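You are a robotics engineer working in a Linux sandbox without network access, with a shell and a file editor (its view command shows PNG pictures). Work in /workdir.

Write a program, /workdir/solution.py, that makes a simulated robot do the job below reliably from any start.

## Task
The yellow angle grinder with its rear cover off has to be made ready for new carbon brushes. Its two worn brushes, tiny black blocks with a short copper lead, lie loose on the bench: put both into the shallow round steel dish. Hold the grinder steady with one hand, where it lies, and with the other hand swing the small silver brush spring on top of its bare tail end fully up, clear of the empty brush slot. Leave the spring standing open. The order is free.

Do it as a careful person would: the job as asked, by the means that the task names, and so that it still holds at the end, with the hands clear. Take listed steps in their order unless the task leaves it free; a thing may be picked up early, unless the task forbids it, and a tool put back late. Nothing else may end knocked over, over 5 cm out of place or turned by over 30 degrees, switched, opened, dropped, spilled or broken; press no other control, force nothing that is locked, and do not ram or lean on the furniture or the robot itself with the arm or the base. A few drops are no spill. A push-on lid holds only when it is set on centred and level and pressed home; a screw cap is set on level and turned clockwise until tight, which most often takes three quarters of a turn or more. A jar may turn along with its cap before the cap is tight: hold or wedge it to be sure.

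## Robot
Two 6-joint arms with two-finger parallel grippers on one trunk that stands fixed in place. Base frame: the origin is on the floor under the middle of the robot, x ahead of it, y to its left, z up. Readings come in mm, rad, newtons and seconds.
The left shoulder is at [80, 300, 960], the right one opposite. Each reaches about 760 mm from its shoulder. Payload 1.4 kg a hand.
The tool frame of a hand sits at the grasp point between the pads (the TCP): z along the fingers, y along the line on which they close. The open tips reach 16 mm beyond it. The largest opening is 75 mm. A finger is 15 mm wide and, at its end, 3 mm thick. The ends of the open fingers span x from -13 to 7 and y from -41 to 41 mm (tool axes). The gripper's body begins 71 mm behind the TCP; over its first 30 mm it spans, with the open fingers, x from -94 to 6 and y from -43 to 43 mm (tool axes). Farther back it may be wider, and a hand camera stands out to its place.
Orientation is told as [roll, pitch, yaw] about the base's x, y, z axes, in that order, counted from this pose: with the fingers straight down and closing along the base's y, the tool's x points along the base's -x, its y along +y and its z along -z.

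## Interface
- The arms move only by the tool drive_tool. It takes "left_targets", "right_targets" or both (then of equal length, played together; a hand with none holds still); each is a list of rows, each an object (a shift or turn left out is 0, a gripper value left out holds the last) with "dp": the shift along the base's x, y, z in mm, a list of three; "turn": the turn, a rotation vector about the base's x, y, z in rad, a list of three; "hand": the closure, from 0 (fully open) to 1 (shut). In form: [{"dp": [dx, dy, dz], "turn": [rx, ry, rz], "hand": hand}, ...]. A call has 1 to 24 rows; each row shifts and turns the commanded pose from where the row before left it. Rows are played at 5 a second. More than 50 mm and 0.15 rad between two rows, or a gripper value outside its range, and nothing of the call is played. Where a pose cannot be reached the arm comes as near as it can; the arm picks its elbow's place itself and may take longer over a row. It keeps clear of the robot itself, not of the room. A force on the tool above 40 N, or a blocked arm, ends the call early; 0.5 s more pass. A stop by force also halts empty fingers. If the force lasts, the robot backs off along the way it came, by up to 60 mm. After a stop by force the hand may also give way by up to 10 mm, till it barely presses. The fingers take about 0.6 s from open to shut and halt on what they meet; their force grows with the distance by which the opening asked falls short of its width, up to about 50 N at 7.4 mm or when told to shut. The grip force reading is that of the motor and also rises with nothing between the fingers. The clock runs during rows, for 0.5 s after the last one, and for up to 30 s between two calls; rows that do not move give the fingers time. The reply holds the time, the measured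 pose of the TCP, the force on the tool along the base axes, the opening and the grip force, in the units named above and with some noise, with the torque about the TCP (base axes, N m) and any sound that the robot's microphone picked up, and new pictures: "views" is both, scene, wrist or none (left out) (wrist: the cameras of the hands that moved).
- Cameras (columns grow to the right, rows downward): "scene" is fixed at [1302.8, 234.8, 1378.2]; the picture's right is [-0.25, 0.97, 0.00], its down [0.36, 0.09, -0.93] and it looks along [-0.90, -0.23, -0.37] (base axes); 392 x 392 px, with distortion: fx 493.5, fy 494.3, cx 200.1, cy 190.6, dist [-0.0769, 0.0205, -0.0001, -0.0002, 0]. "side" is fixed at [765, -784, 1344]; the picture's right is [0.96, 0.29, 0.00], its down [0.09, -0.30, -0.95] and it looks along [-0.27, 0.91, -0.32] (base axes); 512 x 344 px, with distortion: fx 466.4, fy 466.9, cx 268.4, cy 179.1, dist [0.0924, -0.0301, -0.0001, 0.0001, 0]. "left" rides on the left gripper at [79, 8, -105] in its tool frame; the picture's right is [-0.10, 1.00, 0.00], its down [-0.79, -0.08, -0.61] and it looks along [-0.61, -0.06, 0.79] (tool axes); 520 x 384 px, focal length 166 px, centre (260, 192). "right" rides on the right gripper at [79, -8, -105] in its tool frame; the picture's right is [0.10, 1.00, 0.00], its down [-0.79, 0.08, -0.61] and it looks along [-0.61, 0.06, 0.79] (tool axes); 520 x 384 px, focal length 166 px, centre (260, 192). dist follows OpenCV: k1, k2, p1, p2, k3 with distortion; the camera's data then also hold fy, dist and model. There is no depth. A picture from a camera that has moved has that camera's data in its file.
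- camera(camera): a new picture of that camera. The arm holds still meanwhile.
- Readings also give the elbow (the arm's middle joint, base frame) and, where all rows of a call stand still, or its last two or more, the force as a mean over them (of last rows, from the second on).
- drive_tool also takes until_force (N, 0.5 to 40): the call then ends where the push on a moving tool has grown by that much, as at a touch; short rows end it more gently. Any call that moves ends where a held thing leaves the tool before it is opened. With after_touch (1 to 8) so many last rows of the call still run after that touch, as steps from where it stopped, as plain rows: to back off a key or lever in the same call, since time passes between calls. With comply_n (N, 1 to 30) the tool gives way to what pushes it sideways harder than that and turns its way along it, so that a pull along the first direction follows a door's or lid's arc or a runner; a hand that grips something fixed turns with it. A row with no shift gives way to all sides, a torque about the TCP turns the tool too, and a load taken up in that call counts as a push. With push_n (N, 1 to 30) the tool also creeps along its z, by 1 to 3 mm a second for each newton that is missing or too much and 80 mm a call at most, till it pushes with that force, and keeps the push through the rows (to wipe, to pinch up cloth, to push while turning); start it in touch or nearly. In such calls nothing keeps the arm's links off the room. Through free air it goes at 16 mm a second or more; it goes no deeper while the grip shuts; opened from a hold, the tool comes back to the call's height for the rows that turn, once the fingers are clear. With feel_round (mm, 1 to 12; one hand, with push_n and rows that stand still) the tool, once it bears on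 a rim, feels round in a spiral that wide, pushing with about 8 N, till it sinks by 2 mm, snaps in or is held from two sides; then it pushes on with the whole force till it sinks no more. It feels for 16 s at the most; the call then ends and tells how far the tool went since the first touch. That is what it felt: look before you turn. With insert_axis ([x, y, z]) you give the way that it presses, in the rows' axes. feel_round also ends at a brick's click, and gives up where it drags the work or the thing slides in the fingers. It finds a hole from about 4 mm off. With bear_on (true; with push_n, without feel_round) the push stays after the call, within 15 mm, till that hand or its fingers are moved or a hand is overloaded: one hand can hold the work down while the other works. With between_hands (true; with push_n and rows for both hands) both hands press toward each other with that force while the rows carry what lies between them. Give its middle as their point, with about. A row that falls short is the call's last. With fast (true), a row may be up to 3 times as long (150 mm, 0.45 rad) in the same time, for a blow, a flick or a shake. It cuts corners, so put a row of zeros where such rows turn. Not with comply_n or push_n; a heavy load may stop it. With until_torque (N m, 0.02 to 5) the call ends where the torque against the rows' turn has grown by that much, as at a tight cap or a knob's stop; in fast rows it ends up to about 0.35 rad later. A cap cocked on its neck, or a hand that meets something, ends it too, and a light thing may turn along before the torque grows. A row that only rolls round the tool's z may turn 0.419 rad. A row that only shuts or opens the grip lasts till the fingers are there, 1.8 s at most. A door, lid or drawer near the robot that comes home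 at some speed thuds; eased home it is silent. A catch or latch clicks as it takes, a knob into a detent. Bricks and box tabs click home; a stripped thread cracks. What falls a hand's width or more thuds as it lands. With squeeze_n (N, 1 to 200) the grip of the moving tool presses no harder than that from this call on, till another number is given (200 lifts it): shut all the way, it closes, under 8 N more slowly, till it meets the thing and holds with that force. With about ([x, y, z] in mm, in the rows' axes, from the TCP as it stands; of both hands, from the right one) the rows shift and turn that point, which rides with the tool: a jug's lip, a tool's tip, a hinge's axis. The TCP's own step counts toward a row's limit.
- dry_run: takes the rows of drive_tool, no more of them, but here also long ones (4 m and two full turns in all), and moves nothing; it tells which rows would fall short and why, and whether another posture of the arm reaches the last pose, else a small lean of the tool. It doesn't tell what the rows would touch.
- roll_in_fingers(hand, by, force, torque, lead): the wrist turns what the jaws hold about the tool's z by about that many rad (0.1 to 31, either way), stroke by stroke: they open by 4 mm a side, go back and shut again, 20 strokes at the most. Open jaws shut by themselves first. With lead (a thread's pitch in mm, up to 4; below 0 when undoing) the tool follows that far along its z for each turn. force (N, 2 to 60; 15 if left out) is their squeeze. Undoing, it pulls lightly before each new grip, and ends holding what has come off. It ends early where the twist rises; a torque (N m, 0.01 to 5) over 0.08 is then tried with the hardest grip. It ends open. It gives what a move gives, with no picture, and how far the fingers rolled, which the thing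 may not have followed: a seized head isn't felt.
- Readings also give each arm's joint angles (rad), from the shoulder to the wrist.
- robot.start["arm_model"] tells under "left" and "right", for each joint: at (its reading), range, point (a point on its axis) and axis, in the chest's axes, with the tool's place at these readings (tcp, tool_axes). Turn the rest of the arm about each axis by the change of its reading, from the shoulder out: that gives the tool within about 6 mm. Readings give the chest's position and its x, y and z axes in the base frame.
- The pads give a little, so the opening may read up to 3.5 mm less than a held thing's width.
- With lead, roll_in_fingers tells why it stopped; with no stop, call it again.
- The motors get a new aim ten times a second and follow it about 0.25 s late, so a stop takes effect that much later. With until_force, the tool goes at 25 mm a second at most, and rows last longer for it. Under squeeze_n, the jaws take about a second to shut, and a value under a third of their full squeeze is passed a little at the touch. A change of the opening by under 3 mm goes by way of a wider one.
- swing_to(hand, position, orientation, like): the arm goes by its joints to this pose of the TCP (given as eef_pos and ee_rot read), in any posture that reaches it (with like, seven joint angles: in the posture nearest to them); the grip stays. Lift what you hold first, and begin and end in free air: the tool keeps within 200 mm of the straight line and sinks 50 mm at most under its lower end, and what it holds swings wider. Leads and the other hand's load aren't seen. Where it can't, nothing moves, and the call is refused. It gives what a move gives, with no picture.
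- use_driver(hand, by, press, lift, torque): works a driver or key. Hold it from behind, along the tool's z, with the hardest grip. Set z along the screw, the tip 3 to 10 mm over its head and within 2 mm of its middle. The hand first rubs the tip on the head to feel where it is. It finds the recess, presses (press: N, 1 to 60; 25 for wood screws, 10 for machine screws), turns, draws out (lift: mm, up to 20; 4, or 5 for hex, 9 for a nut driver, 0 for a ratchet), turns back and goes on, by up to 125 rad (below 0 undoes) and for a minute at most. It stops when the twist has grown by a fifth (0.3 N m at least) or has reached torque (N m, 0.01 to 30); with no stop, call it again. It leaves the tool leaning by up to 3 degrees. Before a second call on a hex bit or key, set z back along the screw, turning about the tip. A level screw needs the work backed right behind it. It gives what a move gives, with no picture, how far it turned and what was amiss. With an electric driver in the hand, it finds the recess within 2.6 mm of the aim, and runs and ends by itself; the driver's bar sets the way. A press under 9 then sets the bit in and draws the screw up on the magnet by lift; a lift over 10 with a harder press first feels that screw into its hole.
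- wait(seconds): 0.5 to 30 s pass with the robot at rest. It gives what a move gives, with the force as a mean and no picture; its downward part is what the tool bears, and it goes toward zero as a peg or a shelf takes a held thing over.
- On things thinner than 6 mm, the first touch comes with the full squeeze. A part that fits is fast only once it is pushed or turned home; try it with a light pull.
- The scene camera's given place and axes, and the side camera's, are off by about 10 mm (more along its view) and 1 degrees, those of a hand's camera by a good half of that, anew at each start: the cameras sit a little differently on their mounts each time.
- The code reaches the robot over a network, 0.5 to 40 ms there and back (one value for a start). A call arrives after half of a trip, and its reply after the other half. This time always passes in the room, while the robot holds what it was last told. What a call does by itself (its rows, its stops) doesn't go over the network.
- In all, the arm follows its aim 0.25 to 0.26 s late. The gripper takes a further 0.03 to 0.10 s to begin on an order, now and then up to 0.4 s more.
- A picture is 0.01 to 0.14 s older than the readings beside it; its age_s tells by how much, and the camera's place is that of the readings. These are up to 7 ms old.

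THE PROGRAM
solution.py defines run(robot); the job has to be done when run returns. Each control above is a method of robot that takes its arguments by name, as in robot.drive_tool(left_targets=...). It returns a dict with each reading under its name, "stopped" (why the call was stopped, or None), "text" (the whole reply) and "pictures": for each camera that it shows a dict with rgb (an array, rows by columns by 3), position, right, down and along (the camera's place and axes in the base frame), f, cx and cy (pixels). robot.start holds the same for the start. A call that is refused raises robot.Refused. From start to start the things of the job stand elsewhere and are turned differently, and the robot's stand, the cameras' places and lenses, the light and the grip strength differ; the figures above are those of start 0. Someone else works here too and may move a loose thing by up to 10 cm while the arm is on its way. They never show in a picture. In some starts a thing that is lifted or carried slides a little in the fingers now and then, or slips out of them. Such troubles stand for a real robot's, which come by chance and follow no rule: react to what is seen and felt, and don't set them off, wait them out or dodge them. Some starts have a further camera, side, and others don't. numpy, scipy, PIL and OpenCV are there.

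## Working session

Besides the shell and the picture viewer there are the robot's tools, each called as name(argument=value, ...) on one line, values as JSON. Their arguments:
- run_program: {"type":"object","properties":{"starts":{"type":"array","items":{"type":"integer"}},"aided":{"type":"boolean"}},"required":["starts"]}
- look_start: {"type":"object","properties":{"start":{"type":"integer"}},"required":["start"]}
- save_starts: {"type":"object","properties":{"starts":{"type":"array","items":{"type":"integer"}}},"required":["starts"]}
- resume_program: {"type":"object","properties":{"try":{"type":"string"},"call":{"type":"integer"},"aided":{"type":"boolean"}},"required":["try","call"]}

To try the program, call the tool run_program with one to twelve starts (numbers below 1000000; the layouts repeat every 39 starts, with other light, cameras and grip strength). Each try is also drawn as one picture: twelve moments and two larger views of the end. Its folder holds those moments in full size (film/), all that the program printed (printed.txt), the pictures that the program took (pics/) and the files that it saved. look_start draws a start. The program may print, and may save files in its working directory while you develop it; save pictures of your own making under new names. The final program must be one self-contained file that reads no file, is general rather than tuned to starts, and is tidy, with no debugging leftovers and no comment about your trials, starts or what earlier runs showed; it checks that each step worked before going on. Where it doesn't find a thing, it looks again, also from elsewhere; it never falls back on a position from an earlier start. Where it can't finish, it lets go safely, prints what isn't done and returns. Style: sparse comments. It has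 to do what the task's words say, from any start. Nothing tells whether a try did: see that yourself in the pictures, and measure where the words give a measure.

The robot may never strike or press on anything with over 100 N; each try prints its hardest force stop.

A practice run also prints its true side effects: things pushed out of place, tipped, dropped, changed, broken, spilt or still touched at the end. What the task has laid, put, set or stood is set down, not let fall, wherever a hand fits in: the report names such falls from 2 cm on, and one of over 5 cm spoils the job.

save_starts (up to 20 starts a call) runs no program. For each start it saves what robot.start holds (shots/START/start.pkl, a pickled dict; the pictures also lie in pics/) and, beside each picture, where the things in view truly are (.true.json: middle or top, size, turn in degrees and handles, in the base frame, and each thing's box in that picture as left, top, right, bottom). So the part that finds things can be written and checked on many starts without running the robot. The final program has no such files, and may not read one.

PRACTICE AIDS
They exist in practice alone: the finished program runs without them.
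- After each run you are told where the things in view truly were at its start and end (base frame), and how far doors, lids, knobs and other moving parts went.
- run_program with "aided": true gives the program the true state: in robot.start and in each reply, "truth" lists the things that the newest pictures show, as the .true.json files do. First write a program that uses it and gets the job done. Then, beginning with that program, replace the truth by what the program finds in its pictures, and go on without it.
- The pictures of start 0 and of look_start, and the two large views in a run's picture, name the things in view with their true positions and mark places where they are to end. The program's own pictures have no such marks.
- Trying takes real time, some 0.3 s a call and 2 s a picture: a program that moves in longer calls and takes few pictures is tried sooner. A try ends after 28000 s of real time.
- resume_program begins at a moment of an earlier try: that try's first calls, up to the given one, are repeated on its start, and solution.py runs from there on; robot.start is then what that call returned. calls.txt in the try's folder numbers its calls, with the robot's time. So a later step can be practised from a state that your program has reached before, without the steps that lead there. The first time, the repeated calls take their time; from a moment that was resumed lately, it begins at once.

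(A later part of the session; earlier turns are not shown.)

View /workdir/dev/a.png

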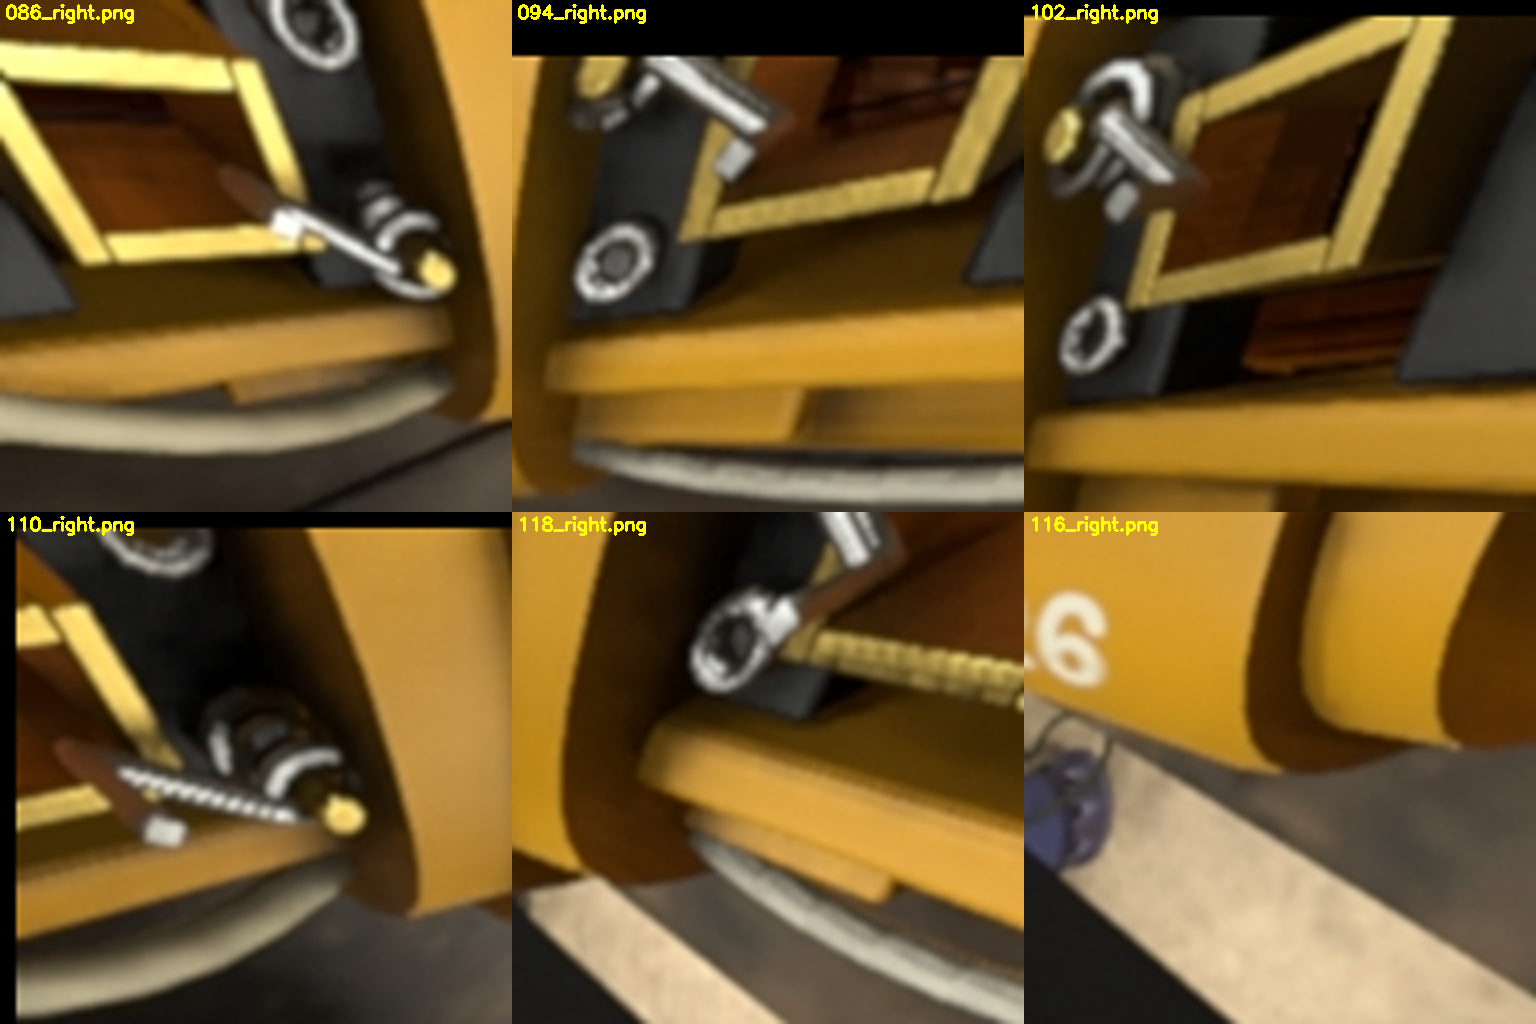

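```bash
cd /workdir; ls; ls src dev runs; cat src/a_core.py
```

```text
dev
pics
runs
shots
solution.py
src
start0
dev:
__pycache__
a.png
b.png
cal3.pkl
crop.py
exp.py
fitk.py
kin.py
lib.py
m1.png
m2.png
mont.py
off.py
plan1.pkl
plan1.py
plan2.pkl
plan2.py
pm.py
sfm.py
sol.py
summ.py
t1.py
t2.py
t3.py
t4.py

runs:
003_start1
004_start3
005_start3
006_start3
007_start3
008_start1
008_start3
008_start6
009_start3

src:
a_core.py
b_rig.py
"""Put the worn brushes into the dish, then hold the grinder and open its brush spring.

All lengths are in mm and all angles in rad.  The arms' readings are off by
several degrees, so each arm is calibrated against its own camera as it goes.
"""
import cv2
import numpy as np
from scipy import ndimage, sparse
from scipy.optimize import least_squares, minimize
from scipy.sparse.csgraph import connected_components
from scipy.spatial.transform import Rotation

UP = np.array([0.0, 0.0, 1.0])
FINGERS_DOWN = np.diag([-1.0, 1.0, -1.0])
MAX_OPENING = 75.0


class Failure(Exception):
    """A step could not be carried out."""


# ---------------------------------------------------------------- geometry

def turn(vector):
    return Rotation.from_rotvec(vector).as_matrix()


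def turn_vector(matrix):
    return Rotation.from_matrix(matrix).as_rotvec()


def unit(v):
    return v / np.linalg.norm(v, axis=-1, keepdims=True)


def wrap(angle):
    return (angle + np.pi) % (2 * np.pi) - np.pi


def heading(angle):
    return np.stack([np.cos(angle), np.sin(angle), np.zeros_like(angle)], -1)


def skew(v):
    s = np.zeros(v.shape[:-1] + (3, 3))
    s[..., 0, 1], s[..., 0, 2], s[..., 1, 2] = -v[..., 2], v[..., 1], -v[..., 0]
    return s - np.swapaxes(s, -1, -2)


def grid(*axes):
    return np.stack(np.meshgrid(*axes, indexing="ij"), -1).reshape(-1, len(axes))


def attitude(azimuth, lean, roll=0.0):
    """Tool axes with the fingers leaning out of the vertical toward the azimuth."""
    angles = np.stack(np.broadcast_arrays(azimuth, -np.asarray(lean), -np.asarray(roll)), -1)
    return Rotation.from_euler("ZYZ", angles).as_matrix() @ FINGERS_DOWN


# -------------------------------------------------------------------- arms

class Arm:
    """Kinematics of one arm, and what has been learnt about its errors."""

    def __init__(self, start, name):
        self.name = name
        model = start["arm_model"][name]
        chest, axes = np.array(start["chest position"]), np.array(start["chest axes"])
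        self.joints = [i for i, a in enumerate(model["axis"]) if np.any(a)]
        self.zero = np.array(model["at"])[self.joints]
        self.limits = np.array(model["range"])[self.joints]
        self.points = np.array(model["point"])[self.joints] @ axes + chest
        self.axes = unit(np.array(model["axis"])[self.joints] @ axes)
        self.tcp = np.array(model["tcp"]) @ axes + chest
        self.tool = turn(turn_vector((np.array(model["tool_axes"]) @ axes).T))
        p, a = self.points, self.axes
        wrist = p[5] + a[5] * ((p[4] - p[5]) @ a[5])
        self.wrist_in_tool = (wrist - self.tcp) @ self.tool
        self.lengths = [np.linalg.norm(v) for v in (p[2] - p[1], p[3] - p[2], wrist - p[3])]
        self.shape_zero = self._shape(self.tcp, self.tool)[0]
        self.signs = np.sign([wrap(self._shape(*self.forward(self.zero + 0.05 * e)[:2])[0]
                                   - self.shape_zero) @ e for e in np.eye(6)])

        self.read(start)
        picture = start["pictures"][name]
        position, rotation = self.forward(self.q)[:2]
        camera = turn(turn_vector(np.array([picture[k] for k in ("right", "down", "along")]).T))
        self.lens_nominal = (picture["position"] - position) @ rotation, rotation.T @ camera
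        # Joint offsets, sag under gravity, shift and turn of the camera on its mount.
        self.calibration = np.zeros(18)
        self.play = np.zeros(6)
        self.aim = self.q.copy()
        self.way = np.zeros(6)

    def read(self, reply):
        self.position = np.array(reply[self.name + "_eef_pos"])
        self.rotation = Rotation.from_euler("xyz", reply[self.name + "_ee_rot"]).as_matrix() @ FINGERS_DOWN
        self.opening = reply[self.name + "_gripper_width"]
        self.force = np.array(reply[self.name + "_force"])
        q = np.array(reply[self.name + "_joint angles"])[self.joints]
        position, rotation, points, axes = self.forward(q)
        jacobian = np.vstack([np.cross(axes, position - points).T / 0.1, axes.T / 1e-3, np.eye(6) / 1e-3])
        error = np.r_[(self.position - position) / 0.1, turn_vector(self.rotation @ rotation.T) / 1e-3, np.zeros(6)]
        self.q = q + np.linalg.lstsq(jacobian, error, rcond=None)[0]

    def forward(self, q):
        """Tool position and axes, and each joint's point and axis."""
        rotation, shift, points, axes = np.eye(3), np.zeros(3), [], []
        for point, axis, step in zip(self.points, self.axes, turn(self.axes * (q - self.zero)[:, None])):
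            points.append(rotation @ point + shift)
            axes.append(rotation @ axis)
            shift = shift + rotation @ (point - step @ point)
            rotation = rotation @ step
        return rotation @ self.tcp + shift, rotation @ self.tool, np.array(points), np.array(axes)

    def _shape(self, position, rotation):
        """The six geometric angles of the arm for tool poses, and the cosine of the elbow's bend."""
        upper, fore, hand = self.lengths
        wrist = position + rotation @ self.wrist_in_tool - self.points[0]
        azimuth = np.arctan2(wrist[..., 1], wrist[..., 0])
        out, side = heading(azimuth), heading(azimuth + np.pi / 2)
        x, z = rotation[..., 0], rotation[..., 2]
        lean = np.arctan2((z * out).sum(-1), -z[..., 2])
        shoulder = self.points[1] - self.points[0]
        r = np.hypot(wrist[..., 0], wrist[..., 1]) - np.hypot(*shoulder[:2]) - hand * np.sin(lean)
        h = wrist[..., 2] - shoulder[2] + hand * np.cos(lean)
        stretch = (r * r + h * h - upper ** 2 - fore ** 2) / (2 * upper * fore)
        bend = np.arccos(np.clip(stretch, -1, 1))
        rise = np.arctan2(r, h) - np.arctan2(fore * np.sin(bend), upper + fore * np.cos(bend))
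        across = unit(np.cross(side, z))
        roll = np.arctan2((x * np.cross(z, across)).sum(-1), (x * across).sum(-1))
        swing = np.arcsin(np.clip((z * side).sum(-1), -1, 1))
        return np.stack([azimuth, rise, bend, np.pi - lean - rise - bend, swing, roll], -1), stretch

    def inverse(self, position, rotation):
        """Motor angles that truly bring the tool to these poses, and their margin to the arm's limits."""
        shape, stretch = self._shape(position, rotation)
        q = self.zero + self.signs * wrap(shape - self.shape_zero) - self.calibration[:6] - self.play
        for one, room in zip(q.reshape(-1, 6)[:64], np.ravel(stretch)):
            one -= self.calibration[6:12] * self.levers(one)
        margin = np.minimum(q - self.limits[:, 0], self.limits[:, 1] - q).min(-1)
        return q, np.minimum(margin, (0.975 - stretch) * 2)

    def levers(self, q):
        """How strongly the hand's weight loads each joint."""
        position, rotation, points, axes = self.forward(q)
        load = np.cross(position + rotation @ [-45.0, 0.0, -110.0] - points, -UP)
        return (load * axes).sum(1) / [400, 400, 400, 130, 55, 55]

    def true_angles(self, q, play):
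        return q + self.calibration[:6] + self.calibration[6:12] * self.levers(q) + play

    def pose(self, q=None):
        return self.forward(self.true_angles(self.q if q is None else q, self.play))[:2]

    def lens(self):
        """The camera's place and axes in the tool frame."""
        place, axes = self.lens_nominal
        return place + self.calibration[12:15], axes @ turn(self.calibration[15:])

    def azimuth(self, point):
        d = np.asarray(point) - self.points[0]
        return np.arctan2(d[..., 1], d[..., 0])


# ------------------------------------------------- pictures and calibration

class View:
    """A picture of a hand camera and the place it was taken from."""

    def __init__(self, arm, picture):
        self.arm, self.rgb, self.f = arm, picture["rgb"], picture["f"]
        self.centre = np.array([picture["cx"], picture["cy"]]) - 0.5
        self.q, self.opening, self.levers = arm.q.copy(), arm.opening, arm.levers(arm.q)
        self.play = np.zeros(6)
        self.place()
        self.free = self._free_mask()

    def place(self):
        """Update the pose; return its derivatives by the joints' play and by the calibration."""
        arm = self.arm
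        q = self.q + arm.calibration[:6] + arm.calibration[6:12] * self.levers + self.play
        self.tool_position, self.tool_rotation, points, axes = arm.forward(q)
        place, lens = arm.lens()
        self.position = self.tool_position + self.tool_rotation @ place
        self.rotation = self.tool_rotation @ lens
        by_joint = np.vstack([np.cross(axes, self.position - points).T, axes.T])
        by_mount = np.zeros((6, 6))
        by_mount[:3, :3], by_mount[3:, 3:] = self.tool_rotation, self.rotation
        return by_joint, np.hstack([by_joint, by_joint * self.levers, by_mount])

    def project(self, points):
        local = (points - self.position) @ self.rotation
        depth = np.maximum(local[..., 2:], 1e-3)
        return local[..., :2] / depth * self.f + self.centre

    def rays(self, pixels):
        plane = (pixels - self.centre) / self.f
        return unit(np.concatenate([plane, np.ones_like(plane[..., :1])], -1) @ self.rotation.T)

    def _free_mask(self):
        mask = np.full(self.rgb.shape[:2], 255, np.uint8)
        half = self.opening / 2
        parts = [grid([-95, 10], [-50, 50], [-85, -68]), grid([-80, -10], [-35, 35], [-150, -85])]
        for side in (-1, 1):
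            parts.append(np.array([[8, half, 16], [-13, half, 16], [8, half + 3, 16], [10, half + 34, -70],
                                   [10, half, -70], [-90, half, -70]]) * [1, side, 1])
        for part in parts:
            local = (part - self.arm.lens()[0]) @ self.arm.lens()[1]
            pixels = local[:, :2] / np.maximum(local[:, 2:], 10) * self.f + self.centre
            cv2.fillConvexPoly(mask, cv2.convexHull(pixels.round().astype(np.int32)), 0)
        return mask

    def sample(self, points, image=None):
        """Values of the picture at these points, and whether each point is in sight."""
        pixels = self.project(points).astype(np.float32)
        flat = pixels.reshape(-1, 2)
        padded = np.pad(flat, ((0, -len(flat) % 1024), (0, 0))).reshape(-1, 1024, 2)
        image = self.rgb if image is None else image
        values = cv2.remap(image, padded, None, cv2.INTER_LINEAR, borderMode=cv2.BORDER_REPLICATE)
        seen = cv2.remap(self.free, padded, None, cv2.INTER_LINEAR).ravel()[:len(flat)] == 255
        values = values.reshape((-1,) + image.shape[2:])[:len(flat)]
        return values.reshape(pixels.shape[:-1] + image.shape[2:]), seen.reshape(pixels.shape[:-1])


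class Survey:
    """Bundle adjustment of features, camera poses and the arms' calibration."""

    PLAY = np.radians([0.12, 0.04, 0.04, 0.06, 0.1, 0.1])
    SPREAD = np.r_[np.radians([1.5, 0.7, 0.7, 3, 2, 2]), np.radians([1e-3, 0.4, 0.3, 0.4, 0.2, 0.1]),
                   5, 5, 5, np.radians([0.6, 0.6, 0.2])]

    def __init__(self, arms):
        self.arms = arms
        self.sift = cv2.SIFT_create(1500, contrastThreshold=0.012, edgeThreshold=8, enable_precise_upscale=True)
        self.mean = np.zeros(18 * len(arms))
        self.information = np.diag(np.tile(self.SPREAD, len(arms)) ** -2.0)
        self.learnt = self.information
        self.restart()

    def restart(self):
        """Forget the features but keep what they told about the arms."""
        self.mean = np.concatenate([arm.calibration for arm in self.arms])
        self.information = self.learnt
        self.views, self.links, self.first = [], [], [0]
        self.landmarks = np.zeros((0, 3))

    def add(self, view):
        grey = cv2.cvtColor(view.rgb, cv2.COLOR_RGB2GRAY)
        grey = (255 * (grey / 255.0) ** 0.7).astype(np.uint8)
        keys, words = self.sift.detectAndCompute(grey, cv2.erode(view.free, np.ones((21, 21), np.uint8)))
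        view.pixels = np.array([k.pt for k in keys]).reshape(-1, 2)
        view.words = np.sqrt(words / words.sum(1, keepdims=True)) if keys else np.zeros((0, 128))
        gaps = [np.linalg.norm(v.position - view.position) + 150 * np.linalg.norm(v.rotation - view.rotation)
                for v in self.views]
        for i in np.argsort(gaps)[:8]:
            self.links.append(self._match(self.views[i], view) + [self.first[i], self.first[-1]])
        self.views.append(view)
        self.first.append(self.first[-1] + len(view.pixels))

    @staticmethod
    def _match(a, b):
        none = np.zeros((0, 2), int)
        if min(len(a.words), len(b.words)) < 15:
            return none
        likeness = a.words @ b.words.T
        second, best = np.partition(likeness, -2, axis=1)[:, -2:].T
        j = likeness.argmax(1)
        i = np.nonzero((likeness.argmax(0)[j] == np.arange(len(j))) & (1 - best < 0.62 * (1 - second)) & (best > 0.9))[0]
        j = j[i]
        ra, rb, base = a.rays(a.pixels[i]), b.rays(b.pixels[j]), b.position - a.position
        plausible = np.linalg.norm(ra - rb, axis=1) < 0.15 + np.linalg.norm(base) / 50
        if np.linalg.norm(base) > 30:
            plausible &= (np.abs((unit(np.cross(base, ra)) * rb).sum(1)) < 0.15) & ((ra - rb) @ unit(base) > -0.15)
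        i, j = i[plausible], j[plausible]
        if len(i) < 15:
            return none
        _, good = cv2.findEssentialMat((a.pixels[i] - a.centre) / a.f, (b.pixels[j] - b.centre) / b.f,
                                       np.eye(3), cv2.RANSAC, 0.999, 1 / a.f)
        return none if good is None or good.sum() < 14 else np.c_[i, j][good.ravel() > 0]

    def _tracks(self):
        """For each sighting of a feature: its view, its track and its pixel."""
        links, total = np.vstack(self.links), self.first[-1]
        label = connected_components(sparse.coo_matrix((np.ones(len(links)), links.T), (total, total)), False)[1]
        view = np.repeat(np.arange(len(self.views)), np.diff(self.first))
        keep = np.unique(label * len(self.views) + view, return_index=True)[1]
        keep = keep[np.bincount(label[keep])[label[keep]] >= 2]
        track = np.unique(label[keep], return_inverse=True)[1]
        return view[keep], track, np.vstack([(v.pixels - v.centre) / v.f for v in self.views])[keep]

    def solve(self, rounds=4, doubt=1.5):
        """Refine everything; doubt is the pixel error still believed in the first round."""
        views, n = self.views, len(self.views)
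        if not sum(map(len, self.links)):
            return
        index, track, seen = self._tracks()
        count, focal = track.max() + 1, views[0].f
        anchor = np.unique(track, return_index=True)[1]
        origin = np.array([v.position for v in views])[index[anchor]]
        basis = np.array([v.rotation for v in views])[index[anchor]]
        # Each feature is a direction from its first camera and an inverse depth.
        state = np.c_[seen[anchor], np.full(count, 1e-3)]

        def blocks(jacobian, columns, width):
            return sparse.bsr_matrix((jacobian, columns, np.arange(len(columns) + 1)),
                                     shape=(2 * len(columns), width * jacobian.shape[2])).tocsr()

        for step in range(-3, rounds):
            chain = np.zeros((6 * n, 6 * n + len(self.mean)))
            for i, v in enumerate(views):
                k, rows = 6 * n + 18 * self.arms.index(v.arm), slice(6 * i, 6 * i + 6)
                chain[rows, rows], chain[rows, k:k + 18] = v.place()
            axes = np.array([v.rotation.T for v in views])[index]
            base = origin[track] - np.array([v.position for v in views])[index]
            by_state = np.concatenate([basis[track][:, :, :2], base[:, :, None]], 2)
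            ray = np.einsum("nij,nj->ni", by_state, state[track]) + basis[track][:, :, 2]
            local = np.einsum("nij,nj->ni", axes, ray)
            depth = np.maximum(local[:, 2:], 0.05)
            error = (seen - local[:, :2] / depth) * focal
            size = np.linalg.norm(error, axis=1)
            scale = max(0.6, doubt * 0.7 ** step) * (30 if step == -3 else 1)
            weight = ((local[:, 2] > 0.05) / np.sqrt(1 + (size / scale) ** 2) / 0.4)[:, None]
            by_ray = (axes[:, :2] - local[:, :2, None] / depth[:, None] * axes[:, 2:]) * (weight * focal / depth)[:, None]
            by_point, residual = by_ray @ by_state, (error * weight).ravel()
            normal = np.tile(np.diag([1.0, 1.0, 1e4]), (count, 1, 1))
            np.add.at(normal, track, by_point.transpose(0, 2, 1) @ by_point)
            inverse = sparse.bsr_matrix((np.linalg.inv(normal), np.arange(count), np.arange(count + 1))).tocsr()
            points = blocks(by_point, track, count)
            pull = points.T @ residual
            if step >= 0:
                cameras = blocks(np.concatenate([-by_ray * state[track, 2, None, None], by_ray @ skew(ray)], 2), index, n)
                mixed = cameras.T @ points
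                reduced = (cameras.T @ cameras - mixed @ inverse @ mixed.T).toarray()
                prior = np.diag(np.r_[np.tile(self.PLAY, n) ** -2.0, np.zeros(len(self.mean))])
                prior[6 * n:, 6 * n:] = self.information
                away = np.concatenate([v.play for v in views] + [arm.calibration for arm in self.arms])
                away[6 * n:] -= self.mean
                covariance = np.linalg.inv(chain.T @ reduced @ chain + prior)
                change = covariance @ (chain.T @ (cameras.T @ residual - mixed @ (inverse @ pull)) - prior @ away)
                pull = pull - mixed.T @ (chain @ change)
                for v, d in zip(views, change[:6 * n].reshape(-1, 6)):
                    v.play += d
                for arm, d in zip(self.arms, change[6 * n:].reshape(-1, 18)):
                    arm.calibration += d
            state += (inverse @ pull).reshape(-1, 3)
            state[:, 2] = state[:, 2].clip(-1e-4, 0.04)

        self.learnt = np.linalg.inv(covariance[6 * n:, 6 * n:])
        for i, v in enumerate(views):
            v.place()
            v.support = int(((index == i) & (size < 1)).sum())
        sharp = (np.bincount(track, size > 1) == 0) & (np.bincount(track) >= 3) & (state[:, 2] > 1e-3)
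        sharp &= np.sqrt(np.linalg.inv(normal)[:, 2, 2]) < 4 * state[:, 2] ** 2
        rays = np.einsum("nij,nj->ni", basis[sharp], np.c_[state[sharp, :2], np.ones(sharp.sum())])
        self.landmarks = origin[sharp] + rays / state[sharp, 2:]
```

```bash
cd /workdir; cat src/b_rig.py; cat dev/off.py; cat dev/exp.py; cat solution.py; cat dev/pm.py dev/crop.py
```

```text
class Rig:
    """Moves the arms in the calibrated frame and takes their pictures."""

    def __init__(self, robot):
        self.robot = robot
        self.right, self.left = Arm(robot.start, "right"), Arm(robot.start, "left")
        self.survey = Survey([self.right, self.left])
        self.reply = robot.start

    def drive(self, arm, aims, opening=None, rest=1, **options):
        """Play a path of motor angles; return whether it ran to its end."""
        poses = [arm.forward(q)[:2] for q in [arm.aim, *aims]]
        rows = [{"dp": (b[0] - a[0]).tolist(), "turn": turn_vector(b[1] @ a[1].T).tolist()}
                for a, b in zip(poses, poses[1:])]
        rows += [{"dp": [0, 0, 0]} for _ in range(rest)]
        if opening is not None:
            rows[0]["hand"] = float(np.clip(1 - opening / MAX_OPENING, 0, 1))
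        for k in range(0, len(rows), 24):
            self.reply = self.robot.drive_tool(**{arm.name + "_targets": rows[k:k + 24]}, **options)
            self.right.read(self.reply)
            self.left.read(self.reply)
            if self.reply["stopped"] or "out of reach" in self.reply["text"]:
                arm.aim = arm.q.copy()
                return False
        if len(aims):
            arm.aim = np.array(aims[-1])
        return True

    def sweep(self, arm, q, pace=1.0, **options):
        """Go to these motor angles along a straight line in joint space."""
        for n in range(1, 200):
            aims = np.linspace(arm.aim, q, n + 1)
            poses = [arm.forward(a)[:2] for a in aims]
            if all(np.linalg.norm(b[0] - a[0]) < 35 * pace and np.linalg.norm(turn_vector(b[1] @ a[1].T)) < 0.13
                   for a, b in zip(poses, poses[1:])):
                return self.drive(arm, aims[1:], **options)

    def look(self, arm):
        view = View(arm, self.robot.camera(camera=arm.name)["pictures"][arm.name])
        self.survey.add(view)
        return view
import sys,pickle,time,glob,numpy as np
np.set_printoptions(precision=2,suppress=True,linewidth=200)
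def load():
    src=''.join(open(f).read()+'\n\n' for f in sorted(glob.glob('/workdir/src/*.py')))
    open('/workdir/dev/sol.py','w').write(src)
load()
sys.path.insert(0,'/workdir/dev')
from sol import *
def replay(run,pick=None,rounds=12):
    L=pickle.load(open(run+'/log.pkl','rb'));st=L[0]
    arms={h:Arm(st,h) for h in('right','left')};S=Survey(list(arms.values()));k=0
    for r in L[1:]:
        for h,a in arms.items():
            if h+'_eef_pos' in r: a.read(r)
            if h in r['pictures']:
                if pick is None or k in pick: S.add(View(a,r['pictures'][h]));S.views[-1].r=r
                k+=1
    S.solve(rounds,10)
    return st,arms,S
import sys,pickle,glob
sys.path.insert(0,'/workdir/dev')
from off import *
class Rec:
    def __init__(s,robot):
        s.r=robot;s.start=robot.start;s.Refused=robot.Refused;s.log=[robot.start];s.calls=[None]
    def __getattr__(s,n):
        f=getattr(s.r,n)
        def g(**kw):
            r=f(**kw);s.log.append(r);s.calls.append((n,kw));return r
        return g
    def save(s): pickle.dump(s.log,open('log.pkl','wb'));pickle.dump(s.calls,open('calls.pkl','wb'))
def thing(r,n):
    for t in r.get('truth',[]):
        if t['name']==n:return t
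def lift(g):
    for a in(g.right,g.left):
        y=a.position[1];x=a.position[0]
        for p,l in(([x,y,980],.1),([x,y,1030],.3),([x+30,y,1120],.8)):
            if p[2]>a.position[2]: g.sweep(a,a.inverse(np.array(p,float),attitude(0,l))[0],rest=0)
def go(g,a,p,R,**kw):
    q,m=a.inverse(np.array(p,float),R)
    if m<0: print('unreach',p,m);return False
    return g.sweep(a,q,**kw)
import sys;sys.path.insert(0,'/workdir/dev')
from exp import *
def run(robot):
    rec=Rec(robot);g=Rig(rec);lift(g);a=g.right
    for h,c in pickle.load(open('/workdir/dev/cal3.pkl','rb')).items():getattr(g,h).calibration=c
    go(g,a,[520,-100,1060],attitude(.4,.85),rest=2)
    D=[]
    for s,n in((1,14),(-1,24),(1,24)):
        for i in range(n):
            g.drive(a,[a.aim+s*np.radians(.1)],rest=0);D.append((a.aim.copy(),a.q.copy(),a.force))
    for i in range(3): g.drive(a,[],rest=10);D.append((a.aim.copy(),a.q.copy(),a.force))
    pickle.dump(D,open('D.pkl','wb'))
    for cl,h,p,R in pickle.load(open('/workdir/dev/plan2.pkl','rb')):
        if cl<0 or h!='right': continue
        if not go(g,a,p+[0,0,60],R): continue
        g.look(a)
        go(g,a,p+[0,0,25],R);g.look(a)
        go(g,a,p+[0,0,6],R,rest=2);g.look(a);go(g,a,p+[0,0,60],R)
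    rec.save()
import sys,cv2,numpy as np
out=sys.argv[1];n=int(sys.argv[2]);sc=float(sys.argv[3]);ims=[]
for f in sys.argv[4:]:
    im=cv2.imread(f);im=cv2.resize(im,None,fx=sc,fy=sc,interpolation=cv2.INTER_CUBIC if sc>=1 else cv2.INTER_AREA)
    cv2.putText(im,'/'.join(f.split('/')[-1:]),(5,18),0,0.6,(0,255,255),2);ims.append(im)
H=max(i.shape[0] for i in ims);W=max(i.shape[1] for i in ims)
ims=[cv2.copyMakeBorder(i,0,H-i.shape[0],0,W-i.shape[1],0) for i in ims]
while len(ims)%n: ims.append(ims[0]*0)
cv2.imwrite(out,np.vstack([np.hstack(ims[k:k+n]) for k in range(0,len(ims),n)]))
import sys,cv2,numpy as np
out=sys.argv[1];n=int(sys.argv[2]);r=int(sys.argv[3]);sc=int(sys.argv[4]);ims=[]
for a in sys.argv[5:]:
    f,x,y=a.split(':');x=int(x);y=int(y)
    im=cv2.copyMakeBorder(cv2.imread(f),r,r,r,r,0)[y:y+2*r,x:x+2*r]
    im=cv2.resize(im,None,fx=sc,fy=sc,interpolation=cv2.INTER_CUBIC)
    cv2.putText(im,f.split('/')[-1],(5,18),0,0.6,(0,255,255),2);ims.append(im)
while len(ims)%n: ims.append(ims[0]*0)
cv2.imwrite(out,np.vstack([np.hstack(ims[k:k+n]) for k in range(0,len(ims),n)]))
```

```bash
cd /workdir; P=runs/009_start3/pics; ls $P | head -50; python dev/pm.py dev/m1.png 2 1.5 $P/086_right.png $P/094_right.png $P/102_right.png $P/110_right.png
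```

```text
000_left.json
000_left.png
000_right.json
000_right.png
000_scene.json
000_scene.png
000_side.json
000_side.png
081_right.json
081_right.png
083_right.json
083_right.png
086_right.json
086_right.png
090_right.json
090_right.png
092_right.json
092_right.png
094_right.json
094_right.png
098_right.json
098_right.png
100_right.json
100_right.png
102_right.json
102_right.png
106_right.json
106_right.png
108_right.json
108_right.png
110_right.json
110_right.png
114_right.json
114_right.png
116_right.json
116_right.png
118_right.json
118_right.png
```

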